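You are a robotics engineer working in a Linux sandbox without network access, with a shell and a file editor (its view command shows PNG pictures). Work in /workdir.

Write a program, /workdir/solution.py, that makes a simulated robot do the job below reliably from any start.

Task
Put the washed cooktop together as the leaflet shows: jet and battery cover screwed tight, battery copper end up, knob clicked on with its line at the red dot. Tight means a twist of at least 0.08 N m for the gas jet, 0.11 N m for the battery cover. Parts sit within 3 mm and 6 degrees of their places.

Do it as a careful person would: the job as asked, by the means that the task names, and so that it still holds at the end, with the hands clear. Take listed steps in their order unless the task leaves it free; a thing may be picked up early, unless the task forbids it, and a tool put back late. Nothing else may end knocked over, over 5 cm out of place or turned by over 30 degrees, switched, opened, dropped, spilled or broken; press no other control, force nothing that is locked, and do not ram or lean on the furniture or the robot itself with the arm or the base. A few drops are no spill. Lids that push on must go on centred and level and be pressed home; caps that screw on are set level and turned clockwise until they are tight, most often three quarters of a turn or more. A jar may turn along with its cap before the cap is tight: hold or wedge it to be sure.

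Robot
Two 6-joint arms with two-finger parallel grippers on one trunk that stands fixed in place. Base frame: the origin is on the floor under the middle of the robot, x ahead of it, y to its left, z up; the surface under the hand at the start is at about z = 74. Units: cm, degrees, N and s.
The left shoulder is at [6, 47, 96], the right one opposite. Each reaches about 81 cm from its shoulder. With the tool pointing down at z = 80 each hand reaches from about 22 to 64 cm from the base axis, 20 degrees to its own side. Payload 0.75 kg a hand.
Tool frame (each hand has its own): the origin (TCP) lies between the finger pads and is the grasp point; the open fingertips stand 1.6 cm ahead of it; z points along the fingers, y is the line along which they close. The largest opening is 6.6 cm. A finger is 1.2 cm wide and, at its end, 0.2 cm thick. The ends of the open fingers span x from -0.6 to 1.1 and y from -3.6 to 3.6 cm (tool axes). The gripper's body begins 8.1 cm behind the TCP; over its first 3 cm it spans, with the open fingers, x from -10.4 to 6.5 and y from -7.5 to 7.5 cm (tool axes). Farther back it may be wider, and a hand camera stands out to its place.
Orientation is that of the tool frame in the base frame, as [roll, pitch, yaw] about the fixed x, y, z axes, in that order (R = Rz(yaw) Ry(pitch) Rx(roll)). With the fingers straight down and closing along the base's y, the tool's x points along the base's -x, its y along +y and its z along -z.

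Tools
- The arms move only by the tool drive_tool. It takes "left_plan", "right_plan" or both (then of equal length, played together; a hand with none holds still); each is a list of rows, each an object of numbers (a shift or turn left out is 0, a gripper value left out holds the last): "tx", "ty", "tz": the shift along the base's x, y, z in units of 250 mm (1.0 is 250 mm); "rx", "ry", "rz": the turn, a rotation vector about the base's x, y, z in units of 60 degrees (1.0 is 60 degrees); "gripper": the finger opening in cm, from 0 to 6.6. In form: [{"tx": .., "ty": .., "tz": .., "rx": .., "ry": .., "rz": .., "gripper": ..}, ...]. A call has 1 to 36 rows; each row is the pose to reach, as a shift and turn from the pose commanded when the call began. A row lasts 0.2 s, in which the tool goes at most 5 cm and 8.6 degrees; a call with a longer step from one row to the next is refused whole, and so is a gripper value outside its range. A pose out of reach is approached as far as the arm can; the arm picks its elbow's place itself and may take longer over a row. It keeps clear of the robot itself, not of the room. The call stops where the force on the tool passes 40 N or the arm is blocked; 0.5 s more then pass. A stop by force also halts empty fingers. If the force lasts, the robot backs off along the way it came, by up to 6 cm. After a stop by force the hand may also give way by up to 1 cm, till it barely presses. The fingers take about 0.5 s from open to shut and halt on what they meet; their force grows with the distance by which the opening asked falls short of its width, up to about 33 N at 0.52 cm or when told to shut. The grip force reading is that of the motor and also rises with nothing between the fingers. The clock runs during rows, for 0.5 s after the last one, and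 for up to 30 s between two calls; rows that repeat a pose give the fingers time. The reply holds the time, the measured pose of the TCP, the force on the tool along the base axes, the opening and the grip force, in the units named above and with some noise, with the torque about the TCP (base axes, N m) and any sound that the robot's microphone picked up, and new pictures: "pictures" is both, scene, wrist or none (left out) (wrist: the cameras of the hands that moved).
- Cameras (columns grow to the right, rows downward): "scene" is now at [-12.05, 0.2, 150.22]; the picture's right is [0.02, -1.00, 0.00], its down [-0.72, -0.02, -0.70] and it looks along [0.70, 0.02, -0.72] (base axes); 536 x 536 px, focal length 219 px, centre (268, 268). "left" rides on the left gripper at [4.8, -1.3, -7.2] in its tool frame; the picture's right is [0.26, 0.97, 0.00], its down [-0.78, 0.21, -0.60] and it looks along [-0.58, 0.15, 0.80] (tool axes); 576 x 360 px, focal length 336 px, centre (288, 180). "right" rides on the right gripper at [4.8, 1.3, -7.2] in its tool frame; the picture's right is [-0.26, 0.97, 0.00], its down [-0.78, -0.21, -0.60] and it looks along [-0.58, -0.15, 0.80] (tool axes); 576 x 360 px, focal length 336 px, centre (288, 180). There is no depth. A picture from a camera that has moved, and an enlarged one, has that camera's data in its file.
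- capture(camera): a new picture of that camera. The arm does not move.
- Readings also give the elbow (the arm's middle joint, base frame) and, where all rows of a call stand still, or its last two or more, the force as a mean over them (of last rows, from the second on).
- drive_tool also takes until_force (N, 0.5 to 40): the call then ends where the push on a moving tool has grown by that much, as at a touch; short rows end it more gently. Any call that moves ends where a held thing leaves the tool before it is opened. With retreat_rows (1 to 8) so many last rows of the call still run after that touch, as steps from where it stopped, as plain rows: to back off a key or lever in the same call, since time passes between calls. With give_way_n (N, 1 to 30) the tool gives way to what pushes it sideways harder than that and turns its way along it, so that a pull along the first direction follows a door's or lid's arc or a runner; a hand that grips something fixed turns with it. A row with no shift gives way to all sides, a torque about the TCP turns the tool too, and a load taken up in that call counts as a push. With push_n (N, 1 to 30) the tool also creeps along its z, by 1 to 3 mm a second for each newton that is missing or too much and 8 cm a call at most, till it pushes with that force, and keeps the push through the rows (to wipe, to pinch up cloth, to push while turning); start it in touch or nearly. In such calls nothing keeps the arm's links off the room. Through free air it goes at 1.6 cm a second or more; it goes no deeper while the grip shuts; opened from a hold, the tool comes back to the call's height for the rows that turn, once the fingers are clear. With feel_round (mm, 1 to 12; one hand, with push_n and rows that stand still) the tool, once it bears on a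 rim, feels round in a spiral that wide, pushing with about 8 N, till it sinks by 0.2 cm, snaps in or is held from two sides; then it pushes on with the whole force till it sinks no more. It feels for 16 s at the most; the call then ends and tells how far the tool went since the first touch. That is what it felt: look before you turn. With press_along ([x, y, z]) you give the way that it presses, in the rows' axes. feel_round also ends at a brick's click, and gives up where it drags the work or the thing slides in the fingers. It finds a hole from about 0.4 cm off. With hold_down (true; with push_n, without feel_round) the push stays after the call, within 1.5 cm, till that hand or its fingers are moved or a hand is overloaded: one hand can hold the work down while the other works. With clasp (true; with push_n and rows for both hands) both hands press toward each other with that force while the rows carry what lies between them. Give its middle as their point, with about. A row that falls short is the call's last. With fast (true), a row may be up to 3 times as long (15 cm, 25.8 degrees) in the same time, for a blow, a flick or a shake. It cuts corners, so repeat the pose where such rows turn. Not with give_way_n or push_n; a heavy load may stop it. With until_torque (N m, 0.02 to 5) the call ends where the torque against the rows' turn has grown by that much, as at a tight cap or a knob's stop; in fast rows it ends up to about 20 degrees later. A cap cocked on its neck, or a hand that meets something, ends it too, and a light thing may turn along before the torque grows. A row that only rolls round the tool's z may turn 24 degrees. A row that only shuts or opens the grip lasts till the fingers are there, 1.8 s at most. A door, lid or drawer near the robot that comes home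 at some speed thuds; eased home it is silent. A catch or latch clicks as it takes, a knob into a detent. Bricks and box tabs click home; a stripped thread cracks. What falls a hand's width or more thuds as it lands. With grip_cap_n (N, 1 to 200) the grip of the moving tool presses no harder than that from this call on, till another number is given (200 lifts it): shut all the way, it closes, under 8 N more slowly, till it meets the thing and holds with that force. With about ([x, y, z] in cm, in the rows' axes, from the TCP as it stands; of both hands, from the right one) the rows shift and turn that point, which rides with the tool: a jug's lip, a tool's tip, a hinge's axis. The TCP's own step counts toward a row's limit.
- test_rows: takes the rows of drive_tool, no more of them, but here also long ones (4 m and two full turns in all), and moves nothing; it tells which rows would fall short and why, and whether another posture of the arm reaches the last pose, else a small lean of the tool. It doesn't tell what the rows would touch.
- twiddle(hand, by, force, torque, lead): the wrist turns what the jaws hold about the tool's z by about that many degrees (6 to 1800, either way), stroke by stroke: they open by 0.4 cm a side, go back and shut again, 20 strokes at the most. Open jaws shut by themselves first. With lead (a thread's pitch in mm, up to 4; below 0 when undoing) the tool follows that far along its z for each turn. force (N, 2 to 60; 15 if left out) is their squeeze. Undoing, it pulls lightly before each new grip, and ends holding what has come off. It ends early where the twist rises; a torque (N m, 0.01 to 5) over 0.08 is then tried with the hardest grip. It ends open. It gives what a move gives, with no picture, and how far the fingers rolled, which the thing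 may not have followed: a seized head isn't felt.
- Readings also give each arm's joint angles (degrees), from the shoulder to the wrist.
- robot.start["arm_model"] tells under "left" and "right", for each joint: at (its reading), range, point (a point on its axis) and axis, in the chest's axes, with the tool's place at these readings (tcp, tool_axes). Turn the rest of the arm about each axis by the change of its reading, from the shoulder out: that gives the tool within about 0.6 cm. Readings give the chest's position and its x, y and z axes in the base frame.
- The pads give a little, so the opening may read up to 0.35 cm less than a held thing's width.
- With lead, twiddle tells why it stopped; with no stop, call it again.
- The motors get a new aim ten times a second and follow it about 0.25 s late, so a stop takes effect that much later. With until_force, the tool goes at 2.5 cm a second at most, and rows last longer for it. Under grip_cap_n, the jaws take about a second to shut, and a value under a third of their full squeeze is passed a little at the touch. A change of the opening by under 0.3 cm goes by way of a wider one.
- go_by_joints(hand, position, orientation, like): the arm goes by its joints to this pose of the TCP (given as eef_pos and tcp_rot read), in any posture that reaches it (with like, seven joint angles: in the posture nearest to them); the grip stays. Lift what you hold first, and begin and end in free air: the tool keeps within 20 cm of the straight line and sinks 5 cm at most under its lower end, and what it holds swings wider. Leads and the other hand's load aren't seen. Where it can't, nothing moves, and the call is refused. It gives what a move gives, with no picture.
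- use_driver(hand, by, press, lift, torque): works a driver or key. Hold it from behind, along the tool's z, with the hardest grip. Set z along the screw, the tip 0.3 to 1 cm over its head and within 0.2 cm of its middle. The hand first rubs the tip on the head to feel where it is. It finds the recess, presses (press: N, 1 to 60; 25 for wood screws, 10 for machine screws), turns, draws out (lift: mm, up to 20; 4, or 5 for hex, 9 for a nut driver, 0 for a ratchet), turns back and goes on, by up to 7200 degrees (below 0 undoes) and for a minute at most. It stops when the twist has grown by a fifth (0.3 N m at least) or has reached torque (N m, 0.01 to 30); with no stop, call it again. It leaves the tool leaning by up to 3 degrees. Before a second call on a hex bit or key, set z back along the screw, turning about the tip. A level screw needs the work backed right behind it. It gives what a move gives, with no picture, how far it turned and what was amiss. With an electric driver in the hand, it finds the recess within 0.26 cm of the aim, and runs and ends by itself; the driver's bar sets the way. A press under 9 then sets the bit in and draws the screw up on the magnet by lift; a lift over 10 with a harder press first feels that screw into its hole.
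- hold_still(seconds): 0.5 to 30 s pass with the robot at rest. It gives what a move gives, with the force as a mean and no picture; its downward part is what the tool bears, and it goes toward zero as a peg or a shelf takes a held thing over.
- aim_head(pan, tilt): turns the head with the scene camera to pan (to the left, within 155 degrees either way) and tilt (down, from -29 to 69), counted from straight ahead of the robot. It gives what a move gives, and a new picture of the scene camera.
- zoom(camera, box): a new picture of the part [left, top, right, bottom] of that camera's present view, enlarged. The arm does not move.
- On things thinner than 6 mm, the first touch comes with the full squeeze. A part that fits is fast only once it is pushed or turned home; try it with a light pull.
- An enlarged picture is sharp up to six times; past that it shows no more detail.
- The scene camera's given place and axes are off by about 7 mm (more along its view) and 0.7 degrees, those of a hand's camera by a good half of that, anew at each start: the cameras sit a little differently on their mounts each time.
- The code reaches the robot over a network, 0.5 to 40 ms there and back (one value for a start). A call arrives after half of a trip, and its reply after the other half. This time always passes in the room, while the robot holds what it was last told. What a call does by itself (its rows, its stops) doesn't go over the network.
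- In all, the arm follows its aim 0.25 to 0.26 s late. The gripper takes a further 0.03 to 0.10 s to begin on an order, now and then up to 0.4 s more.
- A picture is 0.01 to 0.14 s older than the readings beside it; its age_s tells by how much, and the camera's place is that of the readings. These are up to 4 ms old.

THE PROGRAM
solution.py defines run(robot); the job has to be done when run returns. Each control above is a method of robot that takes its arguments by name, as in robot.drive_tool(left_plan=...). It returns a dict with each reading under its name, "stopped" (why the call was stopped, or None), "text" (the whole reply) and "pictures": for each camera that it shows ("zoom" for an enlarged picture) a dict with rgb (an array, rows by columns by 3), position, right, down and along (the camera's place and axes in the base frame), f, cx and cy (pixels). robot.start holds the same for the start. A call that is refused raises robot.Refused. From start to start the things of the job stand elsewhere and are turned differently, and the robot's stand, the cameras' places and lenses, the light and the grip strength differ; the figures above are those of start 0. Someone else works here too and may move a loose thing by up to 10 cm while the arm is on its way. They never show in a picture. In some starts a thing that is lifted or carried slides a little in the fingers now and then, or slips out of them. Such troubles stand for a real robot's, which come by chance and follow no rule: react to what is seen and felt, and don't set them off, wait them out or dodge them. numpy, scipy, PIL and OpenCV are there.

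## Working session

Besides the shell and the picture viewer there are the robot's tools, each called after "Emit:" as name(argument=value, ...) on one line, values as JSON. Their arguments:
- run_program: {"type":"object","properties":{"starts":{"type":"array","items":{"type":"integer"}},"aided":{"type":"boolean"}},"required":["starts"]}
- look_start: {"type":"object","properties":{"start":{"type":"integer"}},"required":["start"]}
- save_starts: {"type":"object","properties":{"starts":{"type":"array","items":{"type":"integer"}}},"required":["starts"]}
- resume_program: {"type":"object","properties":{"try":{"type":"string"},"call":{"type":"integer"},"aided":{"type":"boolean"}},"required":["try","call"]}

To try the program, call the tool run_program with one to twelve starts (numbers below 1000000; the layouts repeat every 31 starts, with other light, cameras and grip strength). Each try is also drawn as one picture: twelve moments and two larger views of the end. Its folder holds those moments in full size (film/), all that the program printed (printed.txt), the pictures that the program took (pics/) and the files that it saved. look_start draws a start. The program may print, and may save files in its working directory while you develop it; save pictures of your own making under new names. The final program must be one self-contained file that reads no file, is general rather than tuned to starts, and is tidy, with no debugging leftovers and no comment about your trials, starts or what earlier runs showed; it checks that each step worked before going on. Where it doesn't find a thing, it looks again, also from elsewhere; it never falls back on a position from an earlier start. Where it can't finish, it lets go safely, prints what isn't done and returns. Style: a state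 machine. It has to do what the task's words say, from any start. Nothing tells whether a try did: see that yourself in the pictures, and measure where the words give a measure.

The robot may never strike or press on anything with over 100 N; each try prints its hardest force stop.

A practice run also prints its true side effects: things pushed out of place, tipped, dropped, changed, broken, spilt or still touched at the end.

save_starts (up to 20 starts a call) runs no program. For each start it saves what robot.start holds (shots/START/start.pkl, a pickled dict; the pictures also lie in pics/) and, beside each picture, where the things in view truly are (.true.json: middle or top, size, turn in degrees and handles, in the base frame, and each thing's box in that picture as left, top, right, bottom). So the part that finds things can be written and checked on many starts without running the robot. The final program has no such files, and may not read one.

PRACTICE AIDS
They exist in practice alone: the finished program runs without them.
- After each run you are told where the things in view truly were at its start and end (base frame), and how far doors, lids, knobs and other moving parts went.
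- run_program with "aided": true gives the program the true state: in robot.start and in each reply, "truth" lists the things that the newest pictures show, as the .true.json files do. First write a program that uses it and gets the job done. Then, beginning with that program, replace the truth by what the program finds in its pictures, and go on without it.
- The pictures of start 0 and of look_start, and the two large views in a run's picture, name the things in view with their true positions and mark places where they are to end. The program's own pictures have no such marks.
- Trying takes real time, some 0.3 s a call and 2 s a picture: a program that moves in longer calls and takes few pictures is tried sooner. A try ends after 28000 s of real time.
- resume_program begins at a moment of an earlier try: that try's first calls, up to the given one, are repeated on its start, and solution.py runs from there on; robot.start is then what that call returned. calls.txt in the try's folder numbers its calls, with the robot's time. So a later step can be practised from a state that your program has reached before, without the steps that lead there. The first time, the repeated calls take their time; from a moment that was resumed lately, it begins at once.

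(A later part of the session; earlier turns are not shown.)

```bash
cd /workdir; cat src/i_job.py
```

```text
# ---------------------------------------------------------------- looking from a hand

def vantage(arm, thing, others, views):
    """A posture from which an arm sees a thing well, and from another side than some views do."""
    points, ranked = thing.probes[::len(thing.probes) // 40 + 1], []
    rays = [unit(thing.centre - view.eye) for view in views]
    for way in product((-60, -30, 0, 30, 60), (-25, -10, 5, 20, 35, 50), (0, -60, 60), (19, 25, 31)):
        T = viewpoint(arm, thing.centre, *way)
        cost = strain(arm, T)
        if cost < np.inf:
            q, eye = arm.joints_for(T), (T @ arm.mount)[:3, 3]
            apart = min([norm(np.cross(ray, unit(thing.centre - eye))) for ray in rays], default=0)
            trip = norm((q - arm.q) * JOINT_SWEEP)
            steep = max(unit(eye - thing.centre)[2] - 0.5, 0) if views else 0
            ranked.append((0.2 * cost + way[3] / 90 + trip / 300 + steep - min(apart, 0.8), q, eye))
    fixed, moving, best = Space([thing, *others]), Space(arm.rig.other(arm).whole()), (np.inf, None)
    for cost, q, eye in sorted(ranked, key=lambda entry: entry[0]):
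        if cost < best[0]:
            cost += 1.5 * hidden(eye, points, others + moving.things).mean()
        if cost < best[0]:
            bodies = arm.fingers(arm.tool_at(q)) + arm.body(q)[:2]
            if all(fixed.gap(body, 3) > 2.5 and moving.gap(body, 6) > 5.5 for body in bodies):
                best = (cost, q)
    return best[1]


def in_hand(views, part, tool, others):
    """A held part as the views show it, where it may have slid or swung between the fingers."""
    pinch = tool @ shift(PAD_MIDDLE, 0, 0.8)
    spread = (0.4, 0.15, 0.4, 4, 8, 3)
    found, score = confirm(views, part, others, (0.6, 0.2, 0.6), spread, pinch)
    if score < CLEAR:
        swung = [part.at(pinch @ turn(1, angle) @ inverse(pinch) @ part.pose) for angle in steps(48, 6)]
        second = snap(views, swung, others, (1.5, 0.25, 1.5), spread, pinch, 0.25)
        return second if second[1] > score + 0.04 else (found, score)
    return found, score


def misplacement(part, place):
    """How far a part is from a place: sideways, upwards, and by what angle."""
    place = uprighted(part.pose, place) if part.shape.round else place
    error = difference(part.pose, place)
    return norm(error[:2]), error[2], norm(error[3:])


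# ---------------------------------------------------------------- the job

PATIENCE = 9        # how many troubles one step may have


class State(Enum):
    CALIBRATE = auto()
    SURVEY = auto()
    CHOOSE = auto()
    PICK = auto()
    CARRY = auto()
    HAND_OVER = auto()
    PUT_DOWN = auto()
    ALIGN = auto()
    INSERT = auto()
    CLICK = auto()
    START_THREAD = auto()
    TIGHTEN = auto()
    CHECK = auto()
    RECOVER = auto()
    FINISH = auto()


class Job:
    """The state machine. Each state is the method of its name, and returns the next state."""

    def __init__(self, robot):
        self.rig = Rig(robot)
        picture = robot.start["pictures"]["scene"]
        self.head, self.head_steel = given_place(picture), None
        self.head_lens = {key: picture[key] for key in ("f", "cx", "cy")}
        self.scene, self.planner, self.meeting = None, None, None
        self.todo = list(STEPS)
        self.part = None        # the part of the present step, where it stands
        self.berth = None       # the arm, hold and pose of the grasp in progress
        self.load = None        # the held part, in the tool's frame
        self.seated = False     # whether the part is on its seat, so that it is not to be lifted
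        self.fast = False       # whether it has clicked, or has been turned tight
        self.turns = 0.0        # how far it has been screwed on
        self.troubles = 0

    def run(self):
        state = State.CALIBRATE
        while state:
            try:
                state = getattr(self, state.name.lower())()
            except Trouble as trouble:
                print(f"{state.name.lower()}: {trouble}")
                self.troubles += 1
                state = State.RECOVER if self.troubles < PATIENCE + 4 else None
        if self.todo:
            print("Not done:", ", ".join(step.name for step in self.todo))

    @property
    def step(self):
        return self.todo[0]

    @property
    def arm(self):
        return self.berth.arm

    @property
    def free_arm(self):
        return self.rig.other(self.arm)

    @property
    def held(self):
        return self.load.at(self.arm.tool @ self.load.pose)

    def goal(self, height):
        """The pose that the held part is to have at a height over its place."""
        place = self.scene.place_of(self.step) @ shift(z=height)
        return uprighted(self.held.pose, place) if self.step.shape.round else place

    # ------------------------------------------------------------ moving

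    def go(self, arm, q, opening=None):
        carrying = self.load and arm is self.arm
        things = self.scene.things + self.rig.other(arm).whole()
        if not carrying and (self.load or self.seated):
            things.append(self.held if self.load else self.part)
        width = max(arm.opening, opening or 0)
        arm.travel(Space(things).route(arm, q, width, self.load if carrying else None), opening)

    def park(self, *arms):
        for arm in arms:
            if not arm.is_parked:
                self.go(arm, arm.parked)

    def approach(self, berth):
        """Brings the open hand to where it begins to close in."""
        arm, back = berth.arm, pose(at=berth.away * BACK_OFF) @ berth.tool
        self.go(arm, arm.joints_for(back), berth.hold.opening)
        arm.settle(back, within=0.2)

    def close_in(self, berth):
        """Takes the open hand the rest of the way and shuts it; if that fails, it backs off."""
        arm = berth.arm
        try:
            arm.settle(pose(at=berth.away * (BACK_OFF - 0.3)) @ berth.tool, within=0.2)
            if arm.advance(berth.tool, away=berth.away) > 0.3:
                raise Trouble(f"the fingers meet something on their way to the {self.step.name}")
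            arm.settle(berth.tool, within=0.12)
            self.grasp(berth)
        except Trouble:
            self.back_off(berth)
            raise

    def grasp(self, berth):
        berth.arm.grip(0)
        if not berth.gripping:
            raise Trouble(f"the fingers did not get the {self.step.name}")

    def back_off(self, berth):
        arm = berth.arm
        arm.follow([arm.q])
        arm.grip(berth.hold.opening)
        arm.slide(pose(at=berth.away * (BACK_OFF + 0.5)) @ arm.tool)

    def release(self):
        """Opens the hand and backs away; the part stays where it is."""
        self.part, self.load = self.held, None
        self.back_off(self.berth)

    def stroke(self, twist, pressing):
        """Turns the held part clockwise, opens and comes back; tells whether the twist stopped it."""
        arm = self.arm
        if pressing:
            arm.advance(self.goal(-0.5), self.load.pose)
        start, axis = arm.tool, self.held.pose[:3, 3]
        stopped = arm.swing(axis, -self.berth.stroke, pushing=pressing, until_torque=twist)
        angle = difference(start, arm.tool)[5]
        self.turns += angle / 360
        arm.follow([arm.q])
        arm.grip(self.berth.hold.opening)
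        arm.swing(axis, angle)
        return "torque" in (stopped or "")

    # ------------------------------------------------------------ looking

    def head_view(self, target, radius):
        return self.rig.look("scene", self.head_lens, lambda: self.head, self.head_steel, target, radius)

    def follow_cooktop(self, *others):
        self.scene.find_cooktop(self.head_view(self.scene.cooktop.centre, 26), others)

    def watch(self, arm, thing, views, radius):
        """Adds a view of a thing by a free hand, which goes to where it sees well, if it can."""
        q = vantage(arm, thing, self.scene.without(thing), views)
        if q is not None:
            self.go(arm, q)
            views.append(arm.look(thing.centre, radius))

    def second_looks(self, part, count):
        """Views of a part by both hands, set right by the cooktop; the free one moves `count` times."""
        radius, views, tools, arm = part.shape.radius + 3, [self.arm.look()], [], self.free_arm
        for _ in range(count or int(arm.is_parked)):
            self.watch(arm, part, views, radius)
            tools += [self.arm.tool] * (len(views) - 1 - len(tools))
        if tools:
            views[0] = self.arm.look()
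        else:
            views.append(arm.look(part.centre, radius))
        for view in views:
            register(view, self.scene.cooktop, self.scene.fitted + [part], part.centre)
        for view, tool in zip(views[1:], tools if self.load else []):
            view.carry(self.arm.tool @ inverse(tool))
        return views

    def measure_load(self, views):
        """Learns from some views how the part sits in the hand."""
        part, score = in_hand(views, self.held, self.arm.tool, self.scene.things)
        if score < FAINT or not self.berth.gripping:
            raise Trouble(f"the {self.step.name} is not to be seen in the hand")
        place = uprighted(self.held.pose, part.pose) if part.shape.round else part.pose
        self.load = part.at(inverse(self.arm.tool) @ place)
        self.berth = replace(self.berth, hold=replace(self.berth.hold, tool=inverse(self.load.pose)))

    def missing(self):
        shapes = [step.shape for step in self.todo]
        for part in self.scene.loose:
            if part.shape in shapes:
                shapes.remove(part.shape)
        return shapes

    # ------------------------------------------------------------ states

    def calibrate(self):
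        """Finds the cooktop, and learns each arm's errors by looking at it from many postures."""
        for arm in self.rig.arms:
            arm.travel([arm.parked])
        view = self.head_view(np.array([48, -2, 81]), 26)
        fit = find_on_level(view, COOKTOP, shift(50, 0, TABLE_TOP + PLATE_HEIGHT), (16, 14), steps(9, 3))
        self.scene, sightings = Scene(fit.pose), []
        raised = np.array([0, -7, 0, 0, 0, 0])
        for arm in self.rig.arms:
            colours = []
            for way in CALIBRATION_VIEWS:
                q = arm.joints_for(viewpoint(arm, apply(self.scene.cooktop.pose, [-6, 0, 0]), *way))
                if not allowed(q):
                    continue
                arm.travel([arm.q + raised, q + raised, q])
                seen = arm.look()
                found = line_up(seen, self.scene.cooktop, 10 if len(colours) < 3 else 5, (3, 3, 3, 5, 5, 5))
                if found.agreement > 0.6:
                    weights = np.linalg.cholesky(found.information + 1e-6 * np.eye(6)).T
                    sightings.append(Sighting(arm, arm.q, inverse(seen.place) @ found.pose, weights))
                    colours.append(plate_colour(seen, found.pose))
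                    self.scene = Scene(calibrate(self.rig.arms, sightings, fit.pose)[0])
            arm.travel([arm.q + raised, arm.parked])
            if len(colours) < 4:
                raise Trouble(f"the {arm.side} hand does not find the cooktop")
            arm.steel = np.median(colours, 0)
        found = line_up(view, self.scene.cooktop, 2.5, np.ones(6))
        self.head = self.scene.cooktop.pose @ inverse(found.pose) @ self.head
        self.head_steel = plate_colour(view, found.pose)
        return State.SURVEY

    def survey(self):
        """Finds all loose parts: with the head, then with the hands, then in any position."""
        scene = self.scene
        self.park(*self.rig.arms)
        wide, *views = [self.head_view(apply(scene.cooktop.pose, (x, y, -6)), radius) for x, y, radius in
                        ((5, 0, 70), (-4, 34, 28), (-7, -35, 24), (14, -34, 24), (0, 0, 26))]
        known, scene.loose = scene.loose, []
        scene.find_cooktop(views[3])
        scene.find_furniture(wide, *views[:2])
        scene.find_expected(views, known + scene.racked)
        scene.find_parts(views, self.missing())
        groups = [views]
        for (x, y), arm in product(((-6, 24), (-6, 42), (12, 42), (12, 24)), self.rig.arms[::-1]):
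            if self.missing():
                spot = Thing(GUARD, scene.cooktop.pose @ shift(x, y * arm.outward, 3 - PLATE_HEIGHT))
                looks = [wide]
                self.watch(arm, spot, looks, None)
                groups.append(looks[1:])
                scene.find_parts(looks[1:], self.missing())
        for least, views in product((CLEAR, LIKELY), groups):
            scene.find_parts(views, self.missing(), True, least)
        return State.CHOOSE

    def choose(self):
        """Takes the part for the next step that is easiest to fetch, and looks at it closely."""
        if not self.todo:
            return State.FINISH
        scene, self.seated, self.fast = self.scene, False, False
        parts = [part for part in scene.loose if part.shape is self.step.shape]
        if not parts:
            raise Trouble(f"the {self.step.name} is not to be seen")
        self.planner = Planner(self.rig, scene, self.step)
        part = min(parts, key=lambda part: self.planner.fetching(part)[0]) if parts[1:] else parts[0]
        arm, views = self.rig.left if part.centre[1] > 0 else self.rig.right, []
        self.park(self.rig.other(arm))
        for _ in range(2):
            self.watch(arm, part, views, part.shape.radius + 3)
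        self.part, score = scene.look_closer(views or [self.head_view(part.centre, 12)], part)
        if score < LIKELY:
            scene.loose.remove(part)
            scene.mistaken.append(part)
            raise Trouble(f"the {self.step.name} is not where it was")
        scene.loose[scene.loose.index(part)] = self.part
        berth = self.planner.fetching(self.part)[1]
        if not berth:
            raise Trouble(f"there is no way to take hold of the {self.step.name}")
        self.berth = berth
        return State.PICK

    def pick(self):
        """Looks whether the part is still there, takes it and lifts it."""
        part, arm = self.part, self.arm
        self.park(self.free_arm)
        self.approach(self.berth)
        seen, score = confirm([arm.look()], part, self.scene.without(part), (0.6, 0.6, 0), JUST_SEEN)
        if score < FAINT:
            raise Trouble(f"the {self.step.name} is not where it was")
        place = uprighted(part.pose, seen.pose) if part.shape.round else seen.pose
        self.close_in(replace(self.berth, tool=place @ inverse(part.pose) @ self.berth.tool))
        self.scene.loose.remove(part)
        self.load = Thing(part.shape, inverse(self.berth.hold.tool))
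        arm.slide(shift(z=self.scene.rise_for(part) + 0.5) @ arm.tool, 0.5)
        return State.CARRY

    def carry(self):
        """Takes the held part to over its place, or to a change of hold."""
        self.follow_cooktop(self.held)
        placing = self.planner.placing(self.arm, self.berth.hold)
        if not placing or placing.cost > self.planner.endings[0].cost + HAND_OVER + 1.5:
            self.meeting = self.planner.passing([replace(self.berth, cost=0)])
            if self.meeting and (not placing or self.meeting.cost < placing.cost):
                return State.HAND_OVER
        if not placing:
            return State.PUT_DOWN
        self.berth = placing
        self.park(self.free_arm)
        over = shift(z=self.step.hover - self.step.let_go) @ placing.tool
        self.go(self.arm, self.arm.joints_for(shift(z=1.8) @ over))
        self.arm.settle(shift(z=0.6) @ over, within=0.3)
        return State.ALIGN

    def hand_over(self):
        """Passes the held part to the other hand."""
        giving, taking = self.meeting.giving, self.meeting.taking
        self.park(taking.arm)
        self.go(giving.arm, giving.arm.joints_for(giving.tool))
        giving.arm.settle(giving.tool, within=0.3)
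        self.measure_load(self.second_looks(self.held, 2))
        planned = taking.tool @ inverse(taking.hold.tool)
        for move in (self.approach, self.close_in):
            part = self.held
            place = uprighted(planned, part.pose) if part.shape.round else part.pose
            move(replace(taking, tool=place @ taking.hold.tool))
        giving.arm.grip(giving.hold.opening)
        self.berth, self.load = taking, Thing(part.shape, inverse(taking.hold.tool))
        giving.arm.slide(giving.arm.tool @ shift(z=-6))
        return State.CARRY

    def put_down(self):
        """Sets the held part down in a free place, to take it anew or to leave it there."""
        _, part, berth = self.planner.putting_down(self.arm, self.berth.hold)
        if not part:
            _, part, berth = self.planner.putting_down(self.arm, self.berth.hold, useful=False)
        if not part:
            raise Trouble(f"there is no place to put the {self.step.name} down")
        self.berth, arm = berth, self.arm
        self.park(self.free_arm)
        self.go(arm, arm.joints_for(shift(z=3) @ berth.tool))
        if self.troubles < PATIENCE:
            self.measure_load([arm.look()])
        place = uprighted(self.held.pose, part.pose) if part.shape.round else part.pose
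        arm.settle(shift(z=1.5) @ place, self.load.pose, 0.2)
        arm.advance(shift(z=-0.1) @ place, self.load.pose)
        self.release()
        self.scene.loose.append(self.part)
        return State.CHOOSE if self.troubles < PATIENCE else State.FINISH

    def align(self):
        """Measures where the held part is over its place, and sets it straight."""
        for looks in (2, 0, 0):
            self.measure_load(self.second_looks(self.held, looks))
            aside, _, angle = misplacement(self.held, self.goal(0))
            q = self.arm.joints_for(self.goal(self.step.let_go) @ self.berth.hold.tool)
            if not allowed(q) or self.planner.space.room(self.arm, q, self.berth.hold.opening) < 0.4:
                raise Trouble(f"the {self.step.name} has shifted in the hand")
            self.arm.settle(self.goal(self.step.hover), self.load.pose, 0.08)
            if aside < 0.4 and angle < 3:
                break
        return State.INSERT

    def insert(self):
        """Lowers the held part on to its seat."""
        step, arm = self.step, self.arm
        self.rig.sounds.clear()
        mouth = step.entry - step.let_go
        if arm.advance(self.goal(step.let_go), self.load.pose, UP, mouth, step.slack) > step.slack:
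            raise Trouble(f"the {step.name} does not go in")
        self.seated = True
        return {None: State.CHECK, "click": State.CLICK, "screw": State.START_THREAD}[step.fastening]

    def click(self):
        """Presses the part down till it is heard to snap on."""
        for _ in range(6):
            if "snap" not in self.rig.sounds:
                self.arm.nudge(np.r_[-0.25 * UP, 0, 0, 0], self.load.pose, pushing=True)
        self.fast = "snap" in self.rig.sounds
        return State.CHECK

    def start_thread(self):
        """Presses the part lightly on its thread and gives it a first turn."""
        self.park(self.free_arm)
        self.turns = 0.0
        self.stroke(self.step.twist, pressing=True)
        return State.CHECK

    def tighten(self):
        """Turns the part clockwise, stroke by stroke, till its twist stops the hand twice running.

        A stop before the thread can have run out comes from the arm's own friction. With a weak
        grip the fingers slip on the tight part instead; then the strokes end by their number.
        """
        step, stops, twist = self.step, 0, self.step.twist
        ending = self.planner.endings[0]
        berth = self.berth = replace(ending, tool=shift(z=-step.let_go / 2) @ ending.tool)
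        self.park(self.free_arm)
        self.approach(berth)
        self.close_in(berth)
        self.load = Thing(step.shape, inverse(berth.hold.tool))
        while True:
            stopped = self.stroke(twist, pressing=self.turns == 0)
            early = self.turns < 0.85 * step.turns
            twist, stops = twist + 0.04 * (stopped and early), (stops + 1) * (stopped and not early)
            if stops == 2 or self.turns > step.turns + 1.6:
                self.fast = True
                return State.CHECK
            berth.arm.settle(berth.tool, within=0.15)
            self.grasp(berth)

    def check(self):
        """Lets go, and measures whether the part sits in its place."""
        scene, step = self.scene, self.step
        if self.load:
            self.release()
        self.follow_cooktop(self.part)
        left, place = self.part, scene.place_of(step)
        place = uprighted(left.pose, place) if step.shape.round else place
        screwing = step.fastening == "screw" and not self.fast
        for looks in (0, 2):
            self.part, score = snap(self.second_looks(left, looks), [left, left.at(place)], scene.things,
                                    (0.3, 0.3, 0.6), (0.3, 0.3, 0.4, 4, 4, 4), step=0.15)
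            aside, above, angle = misplacement(self.part, place)
            sits = score > FAINT and aside < 0.25 and above < 0.2 + screwing * step.let_go and angle < 5
            if sits:
                break
        if sits and screwing:
            return State.TIGHTEN
        if step.fastening == "screw" and not sits and score > FAINT and aside < 0.45 and above < step.let_go + 0.2:
            self.fast, self.turns, self.troubles = False, 0.0, self.troubles + 1
            return State.TIGHTEN if self.troubles < PATIENCE else State.FINISH
        self.seated = False
        if sits and (self.fast or not step.fastening):
            scene.fitted.append(self.part)
            self.todo.pop(0)
            self.troubles = 0
            for arm in self.rig.arms:
                arm.shunned.clear()
            return State.CHOOSE
        scene.loose.append(self.part)
        raise Trouble(f"the {step.name} does not sit right")

    def recover(self):
        """Goes on after a trouble, by where the part of the present step is."""
        giving_up = self.troubles >= PATIENCE
        for arm in self.rig.arms:
            arm.shunned.append(arm.tool)
        if self.seated and not giving_up:
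            return State.CHECK
        if self.load and self.seated:
            self.release()
        if self.load and self.berth.gripping:
            self.arm.slide(shift(z=self.step.hover - self.step.let_go) @ self.arm.tool, 0.4)
            return State.PUT_DOWN if giving_up or self.troubles == 5 else State.CARRY
        self.load = None
        if giving_up:
            return State.FINISH
        return State.CALIBRATE if self.head_steel is None else State.SURVEY

    def finish(self):
        """Takes both hands clear."""
        self.park(*self.rig.arms)


def run(robot):
    Job(robot).run()
```

```bash
cd /workdir; cat src/a_math.py src/b_shapes.py src/c_models.py
```

```text
"""Puts the single-burner cooktop together as its leaflet shows.

Lengths are in cm and angles in degrees. A pose is a 4x4 matrix in the base frame.
"""
import re
from dataclasses import dataclass, replace
from enum import Enum, auto
from functools import cached_property, lru_cache
from itertools import product

import cv2
import numpy as np
from scipy.optimize import least_squares
from scipy.spatial import ConvexHull
from scipy.spatial.transform import Rotation

UP = np.array([0.0, 0.0, 1.0])


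# ---------------------------------------------------------------- poses

def pose(rotation=None, at=(0, 0, 0)):
    T = np.eye(4)
    if rotation is not None:
        T[:3, :3] = rotation
    T[:3, 3] = at
    return T


def shift(x=0.0, y=0.0, z=0.0):
    return pose(at=(x, y, z))


def turn(axis, degrees):
    """A turn about the x, y or z axis (0, 1 or 2)."""
    i, j = (axis + 1) % 3, (axis + 2) % 3
    c, s = np.cos(np.radians(degrees)), np.sin(np.radians(degrees))
    T = np.eye(4)
    T[i, i], T[i, j], T[j, i], T[j, j] = c, -s, s, c
    return T


def inverse(T):
    return pose(T[:3, :3].T, -T[:3, :3].T @ T[:3, 3])


def apply(T, points):
    return np.asarray(points, float) @ T[:3, :3].T + T[:3, 3]


def from_twist(x):
    """The pose for a shift and a rotation vector."""
    return pose(Rotation.from_rotvec(x[3:], degrees=True).as_matrix(), x[:3])


def to_twist(T):
    return np.r_[T[:3, 3], Rotation.from_matrix(T[:3, :3]).as_rotvec(degrees=True)]


def difference(a, b):
    """The shift and turn, along the base's axes, that lead from pose b to pose a."""
    return to_twist(pose(a[:3, :3] @ b[:3, :3].T, a[:3, 3] - b[:3, 3]))


def displaced(T, x):
    """T shifted and turned about its own origin, along the base's axes."""
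    return pose(from_twist(x)[:3, :3] @ T[:3, :3], T[:3, 3] + x[:3])


def norm(v):
    return np.linalg.norm(v, axis=-1)


def unit(v):
    return v / np.maximum(norm(v), 1e-12)[..., None]


def wrapped(degrees):
    return (degrees + 180) % 360 - 180


def heading(v):
    return np.degrees(np.arctan2(v[1], v[0]))


def tilt(T):
    return np.degrees(np.arccos(np.clip(T[2, 2], -1, 1)))


def leaning(azimuth, lean):
    """The tool pointing down, its fingertips swung out by `lean` towards `azimuth`."""
    return turn(2, azimuth) @ turn(1, 180 - lean)


def corners(xs, ys, zs):
    return np.array(list(product(xs, ys, zs)), float)


def steps(reach, step):
    """Even steps from -reach to reach, with zero among them."""
    count = int(np.ceil(reach / step - 1e-9))
    return np.linspace(-reach, reach, 2 * count + 1)


def uprighted(T, like):
    """The pose `like`, turned about its own z to where it is nearest to T."""
    M = inverse(like) @ T
    return like @ turn(2, heading([M[0, 0] + M[1, 1], M[1, 0] - M[0, 1]]))


# ---------------------------------------------------------------- shapes

class Swept:
    """A solid: a profile of (radius, height) corners swept round the z axis or a rectangle."""

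    def __init__(self, colour, profile, at=np.eye(4), sides=32, core=(0, 0)):
        self.colour, self.back, self.square = colour, inverse(at), sides == 4
        self.profile, self.core = np.array(profile, float), np.array(core, float)
        angles = (np.arange(sides) + 0.5) * 2 * np.pi / sides
        rays = np.c_[np.cos(angles), np.sin(angles)]
        rays = np.sign(rays) if self.square else rays * (1 + 3.3 / sides ** 2)
        rings = [np.c_[np.sign(rays) * core + max(r, 1e-4) * rays, np.full(sides, z)]
                 for r, z in profile]
        self.vertices = apply(at, np.concatenate(rings))
        a = np.arange(len(self.vertices)).reshape(-1, sides)
        b, d = np.roll(a, -1, 1), np.roll(a, -1, 0)
        c = np.roll(b, -1, 0)
        self.faces = np.concatenate([np.stack(f, -1).reshape(-1, 3) for f in ((a, b, c), (a, c, d))])

    def distance(self, points):
        p = apply(self.back, points)
        beyond = np.abs(p[:, :2]) - self.core
        radius = beyond.max(1) if self.square else norm(np.maximum(beyond, 0))
        to = np.c_[radius + 1e-6, p[:, 2]][:, None] - self.profile
        side = np.roll(self.profile, -1, 0) - self.profile
        along = np.clip((to * side).sum(2) / (side * side).sum(1), 0, 1)
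        gap = norm(to - along[..., None] * side).min(1)
        spans = (to[..., 1] < 0) != (to[..., 1] < side[:, 1])
        left = (side[:, 0] * to[..., 1] - side[:, 1] * to[..., 0]) * side[:, 1] > 0
        return np.where((spans & left).sum(1) % 2 == 1, -gap, gap)


class Hull:
    """The convex solid that some points span."""

    def __init__(self, colour, points):
        hull = ConvexHull(points)
        self.colour, self.vertices, self.planes = colour, hull.points, hull.equations
        a, b, c = self.vertices[hull.simplices.T]
        outward = (np.cross(b - a, c - a) * self.planes[:, :3]).sum(1) > 0
        self.faces = np.where(outward[:, None], hull.simplices, hull.simplices[:, ::-1])

    def distance(self, points):
        return (points @ self.planes[:, :3].T + self.planes[:, 3]).max(1)


def block(colour, xs, ys, zs):
    return Hull(colour, corners(xs, ys, zs))


def rod(colour, radius, bottom, top, at=np.eye(4), sides=32):
    return Swept(colour, [(0, bottom), (radius, bottom), (radius, top), (0, top)], at, sides)


def tube(colour, inner, outer, bottom, top, at=np.eye(4), sides=32, core=(0, 0)):
    profile = [(inner, bottom), (outer, bottom), (outer, top), (inner, top)]
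    return Swept(colour, profile, at, sides, core)


class Shape:
    """Solids joined into one body, as a mesh to match with pictures and as a volume to avoid."""

    def __init__(self, *solids):
        self.solids = solids
        self.vertices = np.concatenate([s.vertices for s in solids])
        firsts = np.cumsum([0] + [len(s.vertices) for s in solids])
        self.faces = np.concatenate([s.faces + first for s, first in zip(solids, firsts)])
        self.colours = np.concatenate([[s.colour] * len(s.faces) for s in solids])
        a, b, c = self.vertices[self.faces.T]
        self.areas, self.normals = norm(np.cross(b - a, c - a)) / 2, unit(np.cross(b - a, c - a))
        self.triangles = self.vertices[self.faces[self.areas > 1e-3]]
        self.boxes = np.array([[s.vertices.min(0), s.vertices.max(0)] for s in solids])
        self.centre = (self.vertices.min(0) + self.vertices.max(0)) / 2
        self.radius = norm(self.vertices - self.centre).max()

    @cached_property
    def edges(self):
        """The two ends and the two faces of each edge, and whether it is sharp."""
        ends = np.sort(self.faces[:, [0, 1, 1, 2, 2, 0]].reshape(-1, 2))
        order = np.lexsort(ends.T)
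        ends, faces = ends[order[::2]], (order // 3).reshape(-1, 2)
        flatness = (self.normals[faces[:, 0]] * self.normals[faces[:, 1]]).sum(1)
        keep = (flatness < 0.99999) & (norm(np.subtract(*self.vertices[ends.T])) > 2e-3)
        return self.vertices[ends[keep]], faces[keep], flatness[keep] < 0.88

    @cached_property
    def skin(self):
        """Points spread over the surface, more densely on rare colours, and the face of each."""
        count = np.arange(400) + 0.5
        shares = self.areas / np.array([self.areas[self.colours == c].sum() for c in self.colours]) ** 0.4
        faces = np.searchsorted(np.cumsum(shares), count / len(count) * shares.sum())
        u, v = np.sqrt(count * 0.7549 % 1)[:, None], (count * 0.5698 % 1)[:, None]
        a, b, c = self.vertices[self.faces[faces].T]
        return a * (1 - u) + b * u * (1 - v) + c * u * v, faces

    @cached_property
    def probes(self):
        """Surface points that stand for the body in tests for room."""
        points = np.r_[self.vertices, self.skin[0]]
        cells = np.round(points / max(self.radius / 7, 0.3))
        return points[np.unique(cells, axis=0, return_index=True)[1]]

    @cached_property
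    def round(self):
        return all(isinstance(s, Swept) and not s.core.any() for s in self.solids)

    @cached_property
    def rests(self):
        """The poses in which the body can lie on the level z = 0, but for a turn about z."""
        weight = self.vertices[self.faces].mean(1).T @ self.areas / self.areas.sum()
        planes, rests = ConvexHull(self.vertices).equations, [np.eye(4)]
        heights = -planes[:, 3] - planes[:, :3] @ weight
        for plane, height in sorted(zip(planes, heights), key=lambda pair: pair[1]):
            down, apart = plane[:3], np.arccos(np.clip(planes[:, :3] @ plane[:3], -1, 1))
            if heights[apart < np.radians(14)].min() < height - 0.01:
                continue
            if (planes @ np.r_[weight + height * down, 1]).max() > 1e-4:
                continue
            if self.round:
                down = np.array([norm(down[:2]), 0, down[2]])
            if all(rest[2, :3] @ down > -0.95 for rest in rests):
                turned = Rotation.align_vectors([-UP], [down])[0].as_matrix()
                rests.append(pose(turned, (0, 0, -plane[3])))
        return rests

    def distance(self, points, far):
        """How far each point is outside the body; `far` stands for anything farther."""
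        gaps = np.full(len(points), float(far))
        for solid, (low, high) in zip(self.solids, self.boxes):
            near = ((points > low - far) & (points < high + far)).all(1)
            if near.any():
                gaps[near] = np.minimum(gaps[near], solid.distance(points[near]))
        return gaps


@dataclass(eq=False, frozen=True)
class Thing:
    shape: Shape
    pose: np.ndarray

    @cached_property
    def centre(self):
        return apply(self.pose, self.shape.centre)

    @cached_property
    def probes(self):
        return apply(self.pose, self.shape.probes)

    def at(self, T):
        return Thing(self.shape, T)


def gaps_to(things, points, far=2.5):
    """How far each point is from the nearest of the things, up to `far`."""
    gaps = np.full(len(points), float(far))
    for thing in things:
        near = norm(points - thing.centre) < thing.shape.radius + far
        if near.any():
            inside = apply(inverse(thing.pose), points[near])
            gaps[near] = np.minimum(gaps[near], thing.shape.distance(inside, far))
    return gaps


def hidden(eye, points, things):
    """Which of the points the things hide from the eye."""
    lengths, blocked = norm(points - eye), np.zeros(len(points), bool)
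    for thing in things:
        back = inverse(thing.pose)
        rays, origin = unit(points - eye) @ back[:3, :3].T, apply(back, eye)
        to = thing.shape.centre - origin
        passing = norm(to - np.clip(rays @ to, 0, lengths)[:, None] * rays)
        near = np.flatnonzero((passing < thing.shape.radius) & ~blocked)
        if not len(near):
            continue
        a, b, c = (thing.shape.triangles - origin).transpose(1, 0, 2)
        normal = np.cross(b - a, c - a)
        depth = (normal * a).sum(1)
        a, b, c, normal, depth = (v[depth < 0] for v in (a, b, c, normal, depth))
        rays = rays[near]
        i, j = np.nonzero((rays @ np.cross(a, b).T <= 0) & (rays @ np.cross(b, c).T <= 0))
        inside = (rays[i] * np.cross(c, a)[j]).sum(1) <= 0
        before = depth[j] > (rays[i] * normal[j]).sum(1) * (lengths[near[i]] - 0.04)
        blocked[near[i[inside & before]]] = True
    return blocked


# ---------------------------------------------------------------- the things of the job

TABLE_TOP, TRAY_FLOOR, PLATE_HEIGHT = 74.0, 0.4, 6.8

# The cooktop's frame lies on its plate, in the middle of the burner, with x towards the back.
STEM, RED_DOT, WELL = shift(-14, -6.8), shift(-11.2, -6.8), shift(-14.3, 7.2)
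SOCKETS = [turn(2, 72 * k) @ shift(9.4) @ turn(2, 180) for k in range(5)]
COOKTOP = Shape(
    block("grey", (-18.5, 11.5), (-12.5, 12.5), (-2.8, 0)),
    Swept("white", [(2.12, 0.01), (2.62, 0.01), (2.62, 0.7), (2.24, 0.7), (2.12, 0.58)]),
    rod("brass", 0.3, 0.01, 0.8, sides=12),
    rod("brass", 0.3, 0.01, 1.35, STEM, sides=12),
    rod("red", 0.35, 0, 0.012, RED_DOT, sides=12),
    tube("dark", 0.8, 1.05, 0.01, 1.0, WELL),
    *[tube("dark", 0.62, 0.92, 0.01, 1.8, at, sides=4, core=(0.3, 0)) for at in SOCKETS])
COOKTOP_FOOT = Shape(block("red", (-17.5, 10.5), (-11.5, 11.5), (-PLATE_HEIGHT, -2.8)))

# Each part's frame lies in the middle of its foot, with z up when it is in its place.
JET = Shape(Swept("brass", [(0, 0), (0.89, 0), (0.89, 1.6), (0.3, 2.0), (0, 2.0)], sides=24))
GUARD = Shape(Swept("dark", [(2.76, 0), (6.8, 0), (7.2, 1.7), (7.0, 1.7), (6.6, 0.2), (2.76, 0.2)],
                    sides=48))
CUP = Shape(Swept("white", [(1.3, 0), (2.02, 0), (2.02, 2.3), (2.9, 2.3), (2.9, 3.2), (2.02, 3.2),
                            (2.02, 3.68), (1.9, 3.8), (1.42, 3.8), (1.3, 3.68)]))
RING = Shape(tube("brass", 2.13, 2.9, 0, 1.4))
CROWN = Shape(Swept("brass", [(0.6, 0), (1.15, 0), (1.15, 0.8), (1.7, 0.8), (1.7, 3.0), (0.6, 3.0)]))
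CAP = Shape(Swept("dark", [(0, 0), (0.48, 0), (0.48, 0.7), (1.9, 0.7), (1.9, 1.6), (1.1, 1.74),
                           (0, 1.8)]))
SUPPORT = Shape(
    block("dark", (-0.78, 0.78), (-0.5, 0.5), (0, 8.4)),
    Hull("dark", np.r_[corners([0.78], (-0.5, 0.5), (6.2, 8.4)),
                       corners([5.4], (-0.5, 0.5), (7.5, 8.3))]))
BATTERY = Shape(rod("blue", 0.7, 0, 3.3, sides=24), rod("copper", 0.7, 3.3, 4.88, sides=24),
                rod("grey", 0.27, 4.88, 5.0, sides=12))
KNOB = Shape(rod("dark", 2.1, 0, 0.8), rod("dark", 0.72, 0.81, 1.55, sides=16),
             block("dark", (-1.96, 1.96), (-0.55, 0.55), (0.81, 2.78)),
             block("white", (0.6, 1.85), (-0.16, 0.16), (2.781, 2.795)))
COVER = Shape(Swept("dark", [(0, 0), (1.48, 0), (1.48, 2.46), (1.34, 2.6), (0, 2.6)]))

TRAY_RIM = Swept("cream", [(1.7, 0), (2.1, 0), (2.3, 1.6), (2.0, 1.6), (1.7, TRAY_FLOOR)],
                 core=(13.7, 13.2))
TRAY_BOTTOM = Hull("cream", [(*corner[:2] * 1.01, z) for corner in TRAY_RIM.vertices[:32]
                             for z in (0.01, TRAY_FLOOR)])
RACK_SLOTS = [shift(-10.5 + 6 * (k % 3), 4.5 - 13 * (k // 3), TRAY_FLOOR) @ turn(2, 90)
              for k in range(5)]
TRAY = Shape(TRAY_RIM, TRAY_BOTTOM)
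RACK_TRAY = Shape(TRAY_RIM, TRAY_BOTTOM,
                  tube("grey", 0.85, 1.3, TRAY_FLOOR, 2.3, shift(2.4, -8.4), sides=16),
                  tube("grey", 0.6, 1.25, TRAY_FLOOR, 1.5, shift(9.6, 9.0), sides=16),
                  *[tube("grey", 0.62, 0.92, 0, 3.0, at, sides=4, core=(0.3, 0)) for at in RACK_SLOTS])
LEAFLET = Shape(Hull("paper", np.r_[corners((0, 0.3), (-21.2, 21.2), [0]),
                                    corners((15.6, 15.9), (-21.2, 21.2), [25.8])]))
TABLE = Shape(block("wood", (15, 130), (-100, 100), (-5, 0)))
TABLE_EDGE = Shape(block("wood", (-35, 35), (0, 3), (-0.01, 0)))
WALL = Shape(block("grey", (-90, 70), (-10, 0), (0, 90)))


# ---------------------------------------------------------------- the robot's own shape

def finger_section(z, opening, side):
    """The four corners of a finger at a place along the tool's z."""
    part = (1.6 - z) / 5.8
    xs = (-0.133 - 2.07 * part, 0.856 + 1.16 * part)
    ys = np.array([0.573 * part, 0.165 + 2.57 * part]) + opening / 2
    return corners(xs, side * ys, [z])


@lru_cache(maxsize=None)
def finger_shape(opening):
    return Shape(*[Hull("dark", np.r_[finger_section(1.6, opening, side),
                                      finger_section(-4.2, opening, side)]) for side in (-1, 1)])


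@lru_cache(maxsize=None)
def knuckle_shape(opening):
    ys = np.array([0.3, 3.0]) + opening / 2
    return Shape(*[Hull("dark", np.r_[finger_section(-3.4, opening, side),
                                      corners((-2.8, 2.8), side * ys, (-5.4, -8.1))])
                   for side in (-1, 1)])


@lru_cache(maxsize=None)
def palm_shape(camera_side):
    """The gripper's rail and motor, the hand camera, and the bracket opposite to it."""
    return Shape(block("dark", (-3.1, 3.1), (-7.5, 7.5), (-11, -8.1)),
                 block("dark", (-3.2, 3.2), (-3.2, 3.2), (-22, -11)),
                 block("dark", (4.2, 6.6), np.array([-1.2, 1.2]) + 1.4 * camera_side, (-9.4, -7.3)),
                 block("dark", (-10.4, -3), (-2.3, 2.3), (-15, -9.3)))


LINK = Shape(rod("dark", 4.5, -2, 32, sides=8))
TRUNK = Shape(block("dark", (-30, 19), (-62, 62), (60, 83.5)),
              *[rod("dark", 9, 83, 101, shift(6, y), sides=12) for y in (-47, 47)])


# ---------------------------------------------------------------- the leaflet's steps

@dataclass(eq=False)
class Step:
    name: str
    shape: Shape
    place: np.ndarray       # on the cooktop
    entry: float            # the height over its place at which the part meets what takes it
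    fastening: str = None
    let_go: float = 0.1     # the height over its place down to which the fingers lower it
    slack: float = 0.3      # how much higher it may stick
    twist: float = 0.0      # the torque (N m) at which the hand stops screwing it on
    turns: float = 0.0      # how many turns its thread has

    @property
    def hover(self):
        return self.entry + 0.7


STEPS = [
    Step("gas jet", JET, shift(), 0.8, "screw", let_go=0.3, twist=0.15, turns=3),
    Step("drip guard", GUARD, shift(), 1.8),
    Step("burner cup", CUP, shift(), 1.8),
    Step("flame ring", RING, shift(z=3.2), 0.6),
    Step("burner crown", CROWN, shift(z=3.0), 1.6),
    Step("burner cap", CAP, shift(z=5.3), 0.7),
    *[Step(f"pan support {k + 1}", SUPPORT, SOCKETS[k], 1.8) for k in (0, 1, 4, 2, 3)],
    Step("battery", BATTERY, WELL @ shift(z=-2.8), 3.8, let_go=0.6),
    Step("knob", KNOB, STEM, 1.35, "click", slack=0.5),
    Step("battery cover", COVER, WELL, 2.3, "screw", let_go=0.5, twist=0.2, turns=2),
]
```

```bash
cd /workdir; cat src/d_vision.py src/f_calib.py
```

```text
# ---------------------------------------------------------------- pictures

DIRECTIONS = 8
COLOURS = ["dark", "brass", "copper", "blue", "white", "cream", "wood"]
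FINE = 0.2      # the step of a close search
NO_SHIFT = np.zeros((1, 3))
CONTRAST = {CUP: 0.55, GUARD: 0.8}      # these have fainter edges than the other parts


def ramp(x, zero, one):
    return np.clip((x - zero) / (one - zero), 0, 1)


def given_place(picture):
    axes = np.column_stack([picture["right"], picture["down"], picture["along"]])
    return pose(Rotation.from_matrix(axes).as_matrix(), picture["position"])


class View:
    """A picture with its camera's pose, how that shows plain steel, and the robot's body then."""

    def __init__(self, picture, place, steel=None, body=()):
        self.rgb = np.asarray(picture["rgb"], np.float32)
        self.f, self.middle = picture["f"], np.array([picture["cx"], picture["cy"]])
        self.size = np.array(self.rgb.shape[1::-1])
        self.place, self.steel, self.body = place, steel, body

    @cached_property
    def halved(self):
        rgb = cv2.resize(self.rgb[:self.size[1] // 2 * 2, :self.size[0] // 2 * 2], None,
                         fx=0.5, fy=0.5, interpolation=cv2.INTER_AREA)
        cx, cy = self.middle / 2
        return View(dict(rgb=rgb, f=self.f / 2, cx=cx, cy=cy), self.place, self.steel, self.body)

    def coarsened(self, point, step):
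        """The view, shrunk till a step at that point is about three pixels long."""
        fine = step > 4 * self.pixel_size(point) and self.size.min() > 80
        return self.halved.coarsened(point, step) if fine else self

    @property
    def eye(self):
        return self.place[:3, 3]

    def carry(self, move):
        """Moves the view along with a thing in it that has moved since."""
        self.place, self.body = move @ self.place, [thing.at(move @ thing.pose) for thing in self.body]

    def project(self, points):
        p = (points - self.eye) @ self.place[:3, :3]
        return self.middle + self.f * p[..., :2] / np.maximum(p[..., 2:], 1e-3)

    def rays(self, pixels):
        flat = (np.asarray(pixels, float) - self.middle) / self.f
        return np.concatenate([flat, np.ones_like(flat[..., :1])], -1) @ self.place[:3, :3].T

    def on_level(self, pixels, z):
        rays = self.rays(pixels)
        return self.eye + rays * (z - self.eye[2]) / np.minimum(rays[..., 2:], -1e-3)

    def shows(self, points, border=3):
        pixels = self.project(points)
        return ((pixels > border) & (pixels < self.size - border)).all(-1)

    def hides(self, points, things):
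        return hidden(self.eye, points, [*things, *self.body])

    def pixel_size(self, point):
        return norm(point - self.eye) / self.f

    def read(self, image, pixels, *layer):
        x, y = np.moveaxis(np.clip(pixels, 0, self.size - 1).astype(int), -1, 0)
        return image[(*layer, y, x)]

    @cached_property
    def smooth(self):
        return cv2.GaussianBlur(self.rgb, (0, 0), 0.7)

    @cached_property
    def edge_maps(self):
        """For each direction, how clearly an edge with that normal passes near each pixel."""
        image = np.log(cv2.GaussianBlur(self.rgb, (0, 0), 1.0) + 12)
        gx, gy = cv2.Sobel(image, -1, 1, 0) / 8, cv2.Sobel(image, -1, 0, 1) / 8
        xx, xy, yy = (gx * gx).sum(2), (gx * gy).sum(2), (gy * gy).sum(2)
        maps = []
        for angle in np.arange(DIRECTIONS) * np.pi / DIRECTIONS:
            c, s = float(np.cos(angle)), float(np.sin(angle))
            across = np.maximum(c * c * xx + 2 * c * s * xy + s * s * yy, 0)
            clear = np.maximum(np.sqrt(across) - np.sqrt(np.maximum(xx + yy - across, 0)), 0)
            clear = cv2.dilate(clear / (clear + 0.06), np.ones((3, 3), np.uint8))
            clear = cv2.GaussianBlur(clear, (0, 0), 1.2)
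            maps.append(clear - 0.5 * cv2.blur(clear, (25, 25)))
        return np.array(maps)

    @cached_property
    def colour_maps(self):
        """For each of COLOURS, how well each pixel goes with it."""
        r, g, b = np.moveaxis(np.log((self.smooth + 4) / (self.steel + 4)), -1, 0)
        red, yellow, light = r - g, g - b, np.maximum(np.maximum(r, g), b)
        return np.array([
            ramp(light, -0.5, -0.85) * ramp(np.abs(yellow), 0.6, 0.3),
            ramp(yellow, 0.4, 0.6) * ramp(red - 0.3 * yellow, 0.22, 0.12),
            ramp(red, 0.33, 0.42) * ramp(red - 0.3 * yellow, 0.12, 0.22),
            ramp(yellow, -0.08, -0.2) * ramp(light, -1.9, -1.5),
            ramp(light, -1.0, -0.6) * ramp(yellow, 0.13, 0.03),
            ramp(light, -0.8, -0.4) * ramp(np.abs(yellow - 0.1), 0.1, 0.05),
            ramp(np.abs(red - 0.28), 0.15, 0.08) * ramp(np.abs(yellow - 0.31), 0.22, 0.12)])

    def covered(self, things):
        """A mask of the pixels that the things and the robot take up."""
        mask = np.zeros(self.size[::-1], np.uint8)
        for thing in [*things, *self.body]:
            triangles = apply(thing.pose, thing.shape.triangles)
            ahead = ((triangles - self.eye) @ self.place[:3, 2]).min(1) > 0.5
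            for triangle in self.project(triangles[ahead]).astype(np.int32):
                cv2.fillConvexPoly(mask, triangle, 1)
        return cv2.dilate(mask, np.ones((5, 5), np.uint8)) > 0

    def edges_near(self, pixels, normals, reach):
        """How far along each normal the four clearest edges lie; infinite where there are fewer."""
        offsets = np.arange(-reach - 1.5, reach + 1.51, 0.5)
        line = pixels[:, None] + offsets[:, None] * normals[:, None] - 0.5
        sideways = normals[:, None, ::-1] * (1.5, -1.5)
        colours = sum(cv2.remap(self.smooth, (line + k * sideways).astype(np.float32), None,
                                cv2.INTER_LINEAR, borderMode=cv2.BORDER_REPLICATE)
                      for k in (-1, 0, 1)) / 3
        slope = norm(colours[:, 4:] - colours[:, :-4]) / 3.46
        before, here, after = slope[:, :-2], slope[:, 1:-1], slope[:, 2:]
        strength = here / (colours[:, 3:-3].mean(2) + 25) * ((here > before) & (here >= after))
        found = offsets[3:-3] + (before - after) / np.minimum(before - 2 * here + after, -1e-9) / 4
        best = np.argsort(-strength, 1)[:, :4]
        found, strength = np.take_along_axis(found, best, 1), np.take_along_axis(strength, best, 1)
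        return np.where(strength > np.maximum(0.012, strength[:, :1] / 4), found, np.inf)


def outline(view, thing, others, count):
    """Points on the thing's edges that the view shows, with their normals in the picture."""
    ends, faces, sharp = thing.shape.edges
    eye = apply(inverse(thing.pose), view.eye)
    facing = (thing.shape.normals[faces] * (eye - ends[:, :1])).sum(2) > 0
    rim = facing[:, 0] != facing[:, 1]
    ends = apply(thing.pose, ends[rim | (sharp & facing[:, 0])])
    lengths = view.f * norm(unit(ends[:, 1] - view.eye) - unit(ends[:, 0] - view.eye))
    total = np.r_[0, np.cumsum(lengths)]
    marks = np.arange(1.0, total[-1], max(total[-1] / (5 * count), 2.0))
    edge = np.searchsorted(total, marks) - 1
    along = ends[edge, 1] - ends[edge, 0]
    points = ends[edge, 0] + along * ((marks - total[edge]) / lengths[edge])[:, None]
    keep = np.flatnonzero(view.shows(points))
    keep = keep[::len(keep) // (2 * count) + 1]
    keep = keep[~view.hides(points[keep], [thing, *others])]
    points, along = points[keep], along[keep]
    tangent = unit(view.project(points + 1e-3 * along) - view.project(points))
    return points, tangent[:, ::-1] * (-1, 1)


def surface(view, thing, others):
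    """Points on the thing's surface that the view shows, their colours, and the share not hidden."""
    points, faces = thing.shape.skin
    points, normals = apply(thing.pose, points), thing.shape.normals[faces] @ thing.pose[:3, :3].T
    facing = np.flatnonzero((normals * unit(view.eye - points)).sum(1) > 0.3)
    facing = facing[~hidden(view.eye, points[facing], [thing])]
    shown = facing[view.shows(points[facing])]
    shown = shown[~view.hides(points[shown], others)]
    return points[shown], thing.shape.colours[faces[shown]], len(shown) / max(len(facing), 1)


@dataclass
class Fit:
    pose: np.ndarray
    agreement: float        # the share of the visible outline that lies on edges in the pictures
    information: np.ndarray


def refine(thing, views, others, spread, frame=None, reaches=(6, 4, 3, 2)):
    """Moves a thing till its edges lie on those in the pictures.

    `spread` is how far it is expected to be off, as a shift and a turn in `frame`.
    """
    frame = pose(at=thing.pose[:3, 3]) if frame is None else frame
    prior = np.diag(1 / np.square(spread))
    moved, fit = np.zeros(6), Fit(thing.pose, 0.0, np.zeros((6, 6)))
    for reach in reaches:
        slopes, offsets = [], []
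        for view in views:
            points, normals = outline(view, thing.at(fit.pose), others, 200)
            if len(points) < 8:
                continue
            p = apply(inverse(view.place), points)
            slope = np.c_[normals, -(normals * p[:, :2]).sum(1) / p[:, 2]] * view.f / p[:, 2:]
            slope = slope @ view.place[:3, :3].T @ frame[:3, :3]
            arms = apply(inverse(frame), points) - moved[:3]
            slopes.append(np.c_[slope, np.radians(np.cross(arms, slope))])
            offsets.append(view.edges_near(view.project(points), normals, reach))
        if not slopes:
            break
        slopes, offsets = np.concatenate(slopes), np.minimum(np.concatenate(offsets), 1e3)
        step = np.zeros(6)
        for scale in np.geomspace(max(reach / 1.5, 1), max(reach / 5, 0.8), 8):
            misses = offsets - (slopes @ step)[:, None]
            misses = np.take_along_axis(misses, np.abs(misses).argmin(1)[:, None], 1)[:, 0]
            weighted = slopes.T / (1 + (misses / scale) ** 2) ** 2 / 9
            information = weighted @ slopes
            step += np.linalg.solve(information + prior, weighted @ misses - prior @ (moved + step))
        moved += step
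        fit = Fit(frame @ from_twist(moved) @ inverse(frame) @ thing.pose,
                  float(np.mean(np.abs(misses) < 1.2)), information)
    return fit


def edge_scores(view, thing, others, shifts, count=60):
    """For each shift of the thing, how well its outline meets edges in the picture."""
    points, normals = outline(view, thing, others, count)
    if len(points) < 8:
        return np.zeros(len(shifts))
    layer = np.round(np.arctan2(normals[:, 1], normals[:, 0]) / np.pi * DIRECTIONS).astype(int)
    pixels = view.project(points + shifts[:, None])
    return view.read(view.edge_maps, pixels, layer % DIRECTIONS).mean(1).clip(0)


def likeness(views, thing, others, step, shifts=NO_SHIFT):
    """For each shift of the thing, how well the views go with its edges and its colours."""
    total, shares = np.zeros(len(shifts)), 0
    for view in views:
        view = view.coarsened(thing.centre, step)
        points, colours, share = surface(view, thing, others)
        fits, weights = 0, 0
        for layer, colour in enumerate(COLOURS):
            coloured = points[colours == colour]
            if len(coloured):
                pixels = view.project(coloured[::len(coloured) // 40 + 1] + shifts[:, None])
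                fits += len(coloured) ** 0.5 * view.read(view.colour_maps, pixels, layer).mean(1)
                weights += len(coloured) ** 0.5
        if weights:
            total += share * edge_scores(view, thing, others, shifts) * fits / weights
            shares += share
    return total / max(shares, 0.5) / CONTRAST.get(thing.shape, 1)


def snap(views, guesses, others, reach, spread, frame=None, step=None):
    """The thing as it goes best with the views, and how well, starting from several guesses.

    Each guess is tried at shifts of up to `reach`, along the axes of `frame` that are free to move.
    """
    step = step or guesses[0].shape.radius / 8
    axes = np.eye(3) if frame is None else frame[:3, :3]
    shifts = corners(*[steps(limit, step) for limit in reach]) @ axes.T
    ranked = []
    for guess in guesses:
        scores = likeness(views, guess, others, step, shifts)
        ranked.append((scores.max(), guess.at(pose(at=shifts[scores.argmax()]) @ guess.pose)))
    ranked.sort(key=lambda pair: -pair[0])
    results = []
    for score, thing in ranked[:6]:
        if score < 0.7 * ranked[0][0]:
            break
        widest = np.clip(step / min(view.pixel_size(thing.centre) for view in views), 3, 16)
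        reaches = np.round(np.geomspace(widest, 2, 4 if widest < 8 else 6))
        fit = refine(thing, views, others, spread, frame, reaches)
        thing = thing.at(fit.pose)
        results.append((thing, np.sqrt(fit.agreement * likeness(views, thing, others, step / 2)[0])))
    return max(results, key=lambda pair: pair[1])


def confirm(views, thing, others, reach, spread, frame=None):
    """As `snap`, for a thing whose pose is nearly known: a shift needs good evidence."""
    near, far = (snap(views, [thing], others, limits, spread, frame, FINE) for limits in ((0, 0, 0), reach))
    return far if far[1] > near[1] + 0.05 else near


def line_up(view, thing, angle, spread):
    """Fits a large thing in one view whose camera may be turned by up to `angle` from its pose."""
    middle = view.eye + view.place[:3, 2] * norm(thing.centre - view.eye)
    frame, distance = pose(view.place[:3, :3], middle), norm(middle - view.eye)
    across = steps(distance * np.radians(angle), 3 * distance / view.f)
    shifts = corners(across, across, [0]) @ frame[:3, :3].T
    best = (-1, None)
    for roll, depth in product(steps(angle / 2, 2.5), steps(angle / 4, 1.2)):
        T = frame @ shift(z=depth) @ turn(2, roll) @ inverse(frame) @ thing.pose
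        scores = edge_scores(view, thing.at(T), [], shifts, 100)
        if scores.max() > best[0]:
            best = (scores.max(), pose(at=shifts[scores.argmax()]) @ T)
    return refine(thing.at(best[1]), [view], [], spread, reaches=(12, 8, 6, 4, 3, 2))


def register(view, landmark, others, point):
    """Corrects a view's pose by a known thing that it shows round a point; tells how well that went."""
    fit = refine(landmark, [view], others, [0.15, 0.15, 0.15, 0.3, 0.3, 0.3], pose(at=point))
    view.place = landmark.pose @ inverse(fit.pose) @ view.place
    return fit.agreement


def plate_colour(view, cooktop):
    points = apply(cooktop, corners(np.linspace(-17, 10, 14), np.linspace(-11, 11, 12), [0.02]))
    points = points[view.shows(points)]
    return np.median(view.read(view.smooth, view.project(points[~view.hides(points, [])])), 0)


# ---------------------------------------------------------------- calibration

# How far an arm's joint zeros, camera mount and footing are expected to be off.
ARM_ERRORS = np.array([2.5] * 6 + [0.4] * 3 + [0.35] * 3 + [0.1, 0.1, 0.3, 0.3, 0.3, 0.1])
# Views of the cooktop that tell those errors apart: azimuth, lean, roll, distance.
CALIBRATION_VIEWS = [(0, 10, 0, 26), (0, 10, 50, 20), (-45, 45, 50, 36), (45, 45, 50, 36),
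                     (45, 45, 100, 27), (45, 30, -50, 27), (0, 10, -100, 20), (0, 45, -100, 36),
                     (-45, 45, -100, 27)]


def viewpoint(arm, target, azimuth, lean, roll, distance):
    """The tool pose that has a target in view just beyond the fingertips.

    The azimuth counts from the way from the shoulder to the target, positive towards the middle.
    """
    T = leaning(heading(target - arm.chain.shoulder) - arm.outward * azimuth, lean)
    T = T @ turn(2, -arm.outward * roll)
    camera = T @ arm.mount
    return pose(at=target - apply(camera, distance * unit(np.array([0, -0.3, 1])))) @ T


@dataclass
class Sighting:
    """The cooktop as a hand camera saw it from one posture."""
    arm: Arm
    q: np.ndarray
    seen: np.ndarray
    weights: np.ndarray


def calibrate(arms, sightings, cooktop):
    """Sets the arms' errors that fit the sightings; returns the cooktop's pose and the misfits."""

    def unpack(x):
        for arm, errors in zip(arms, x[3:].reshape(len(arms), -1)):
            arm.set_errors(errors)
        return displaced(cooktop, np.array([x[0], x[1], 0, 0, 0, x[2]]))

    def misfits(x):
        T = unpack(x)
        return np.array([s.weights @ difference(s.arm.tool_at(s.q) @ s.arm.mount @ s.seen, T)
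                         for s in sightings])

    spread = np.r_[3.0, 3.0, 3.0, np.tile(ARM_ERRORS, len(arms))]
    x = least_squares(lambda x: np.r_[misfits(x).ravel(), x / spread], np.zeros(len(spread)),
                      loss="soft_l1", f_scale=2.0, x_scale=spread, max_nfev=30).x
    return unpack(x), norm(misfits(x))
```

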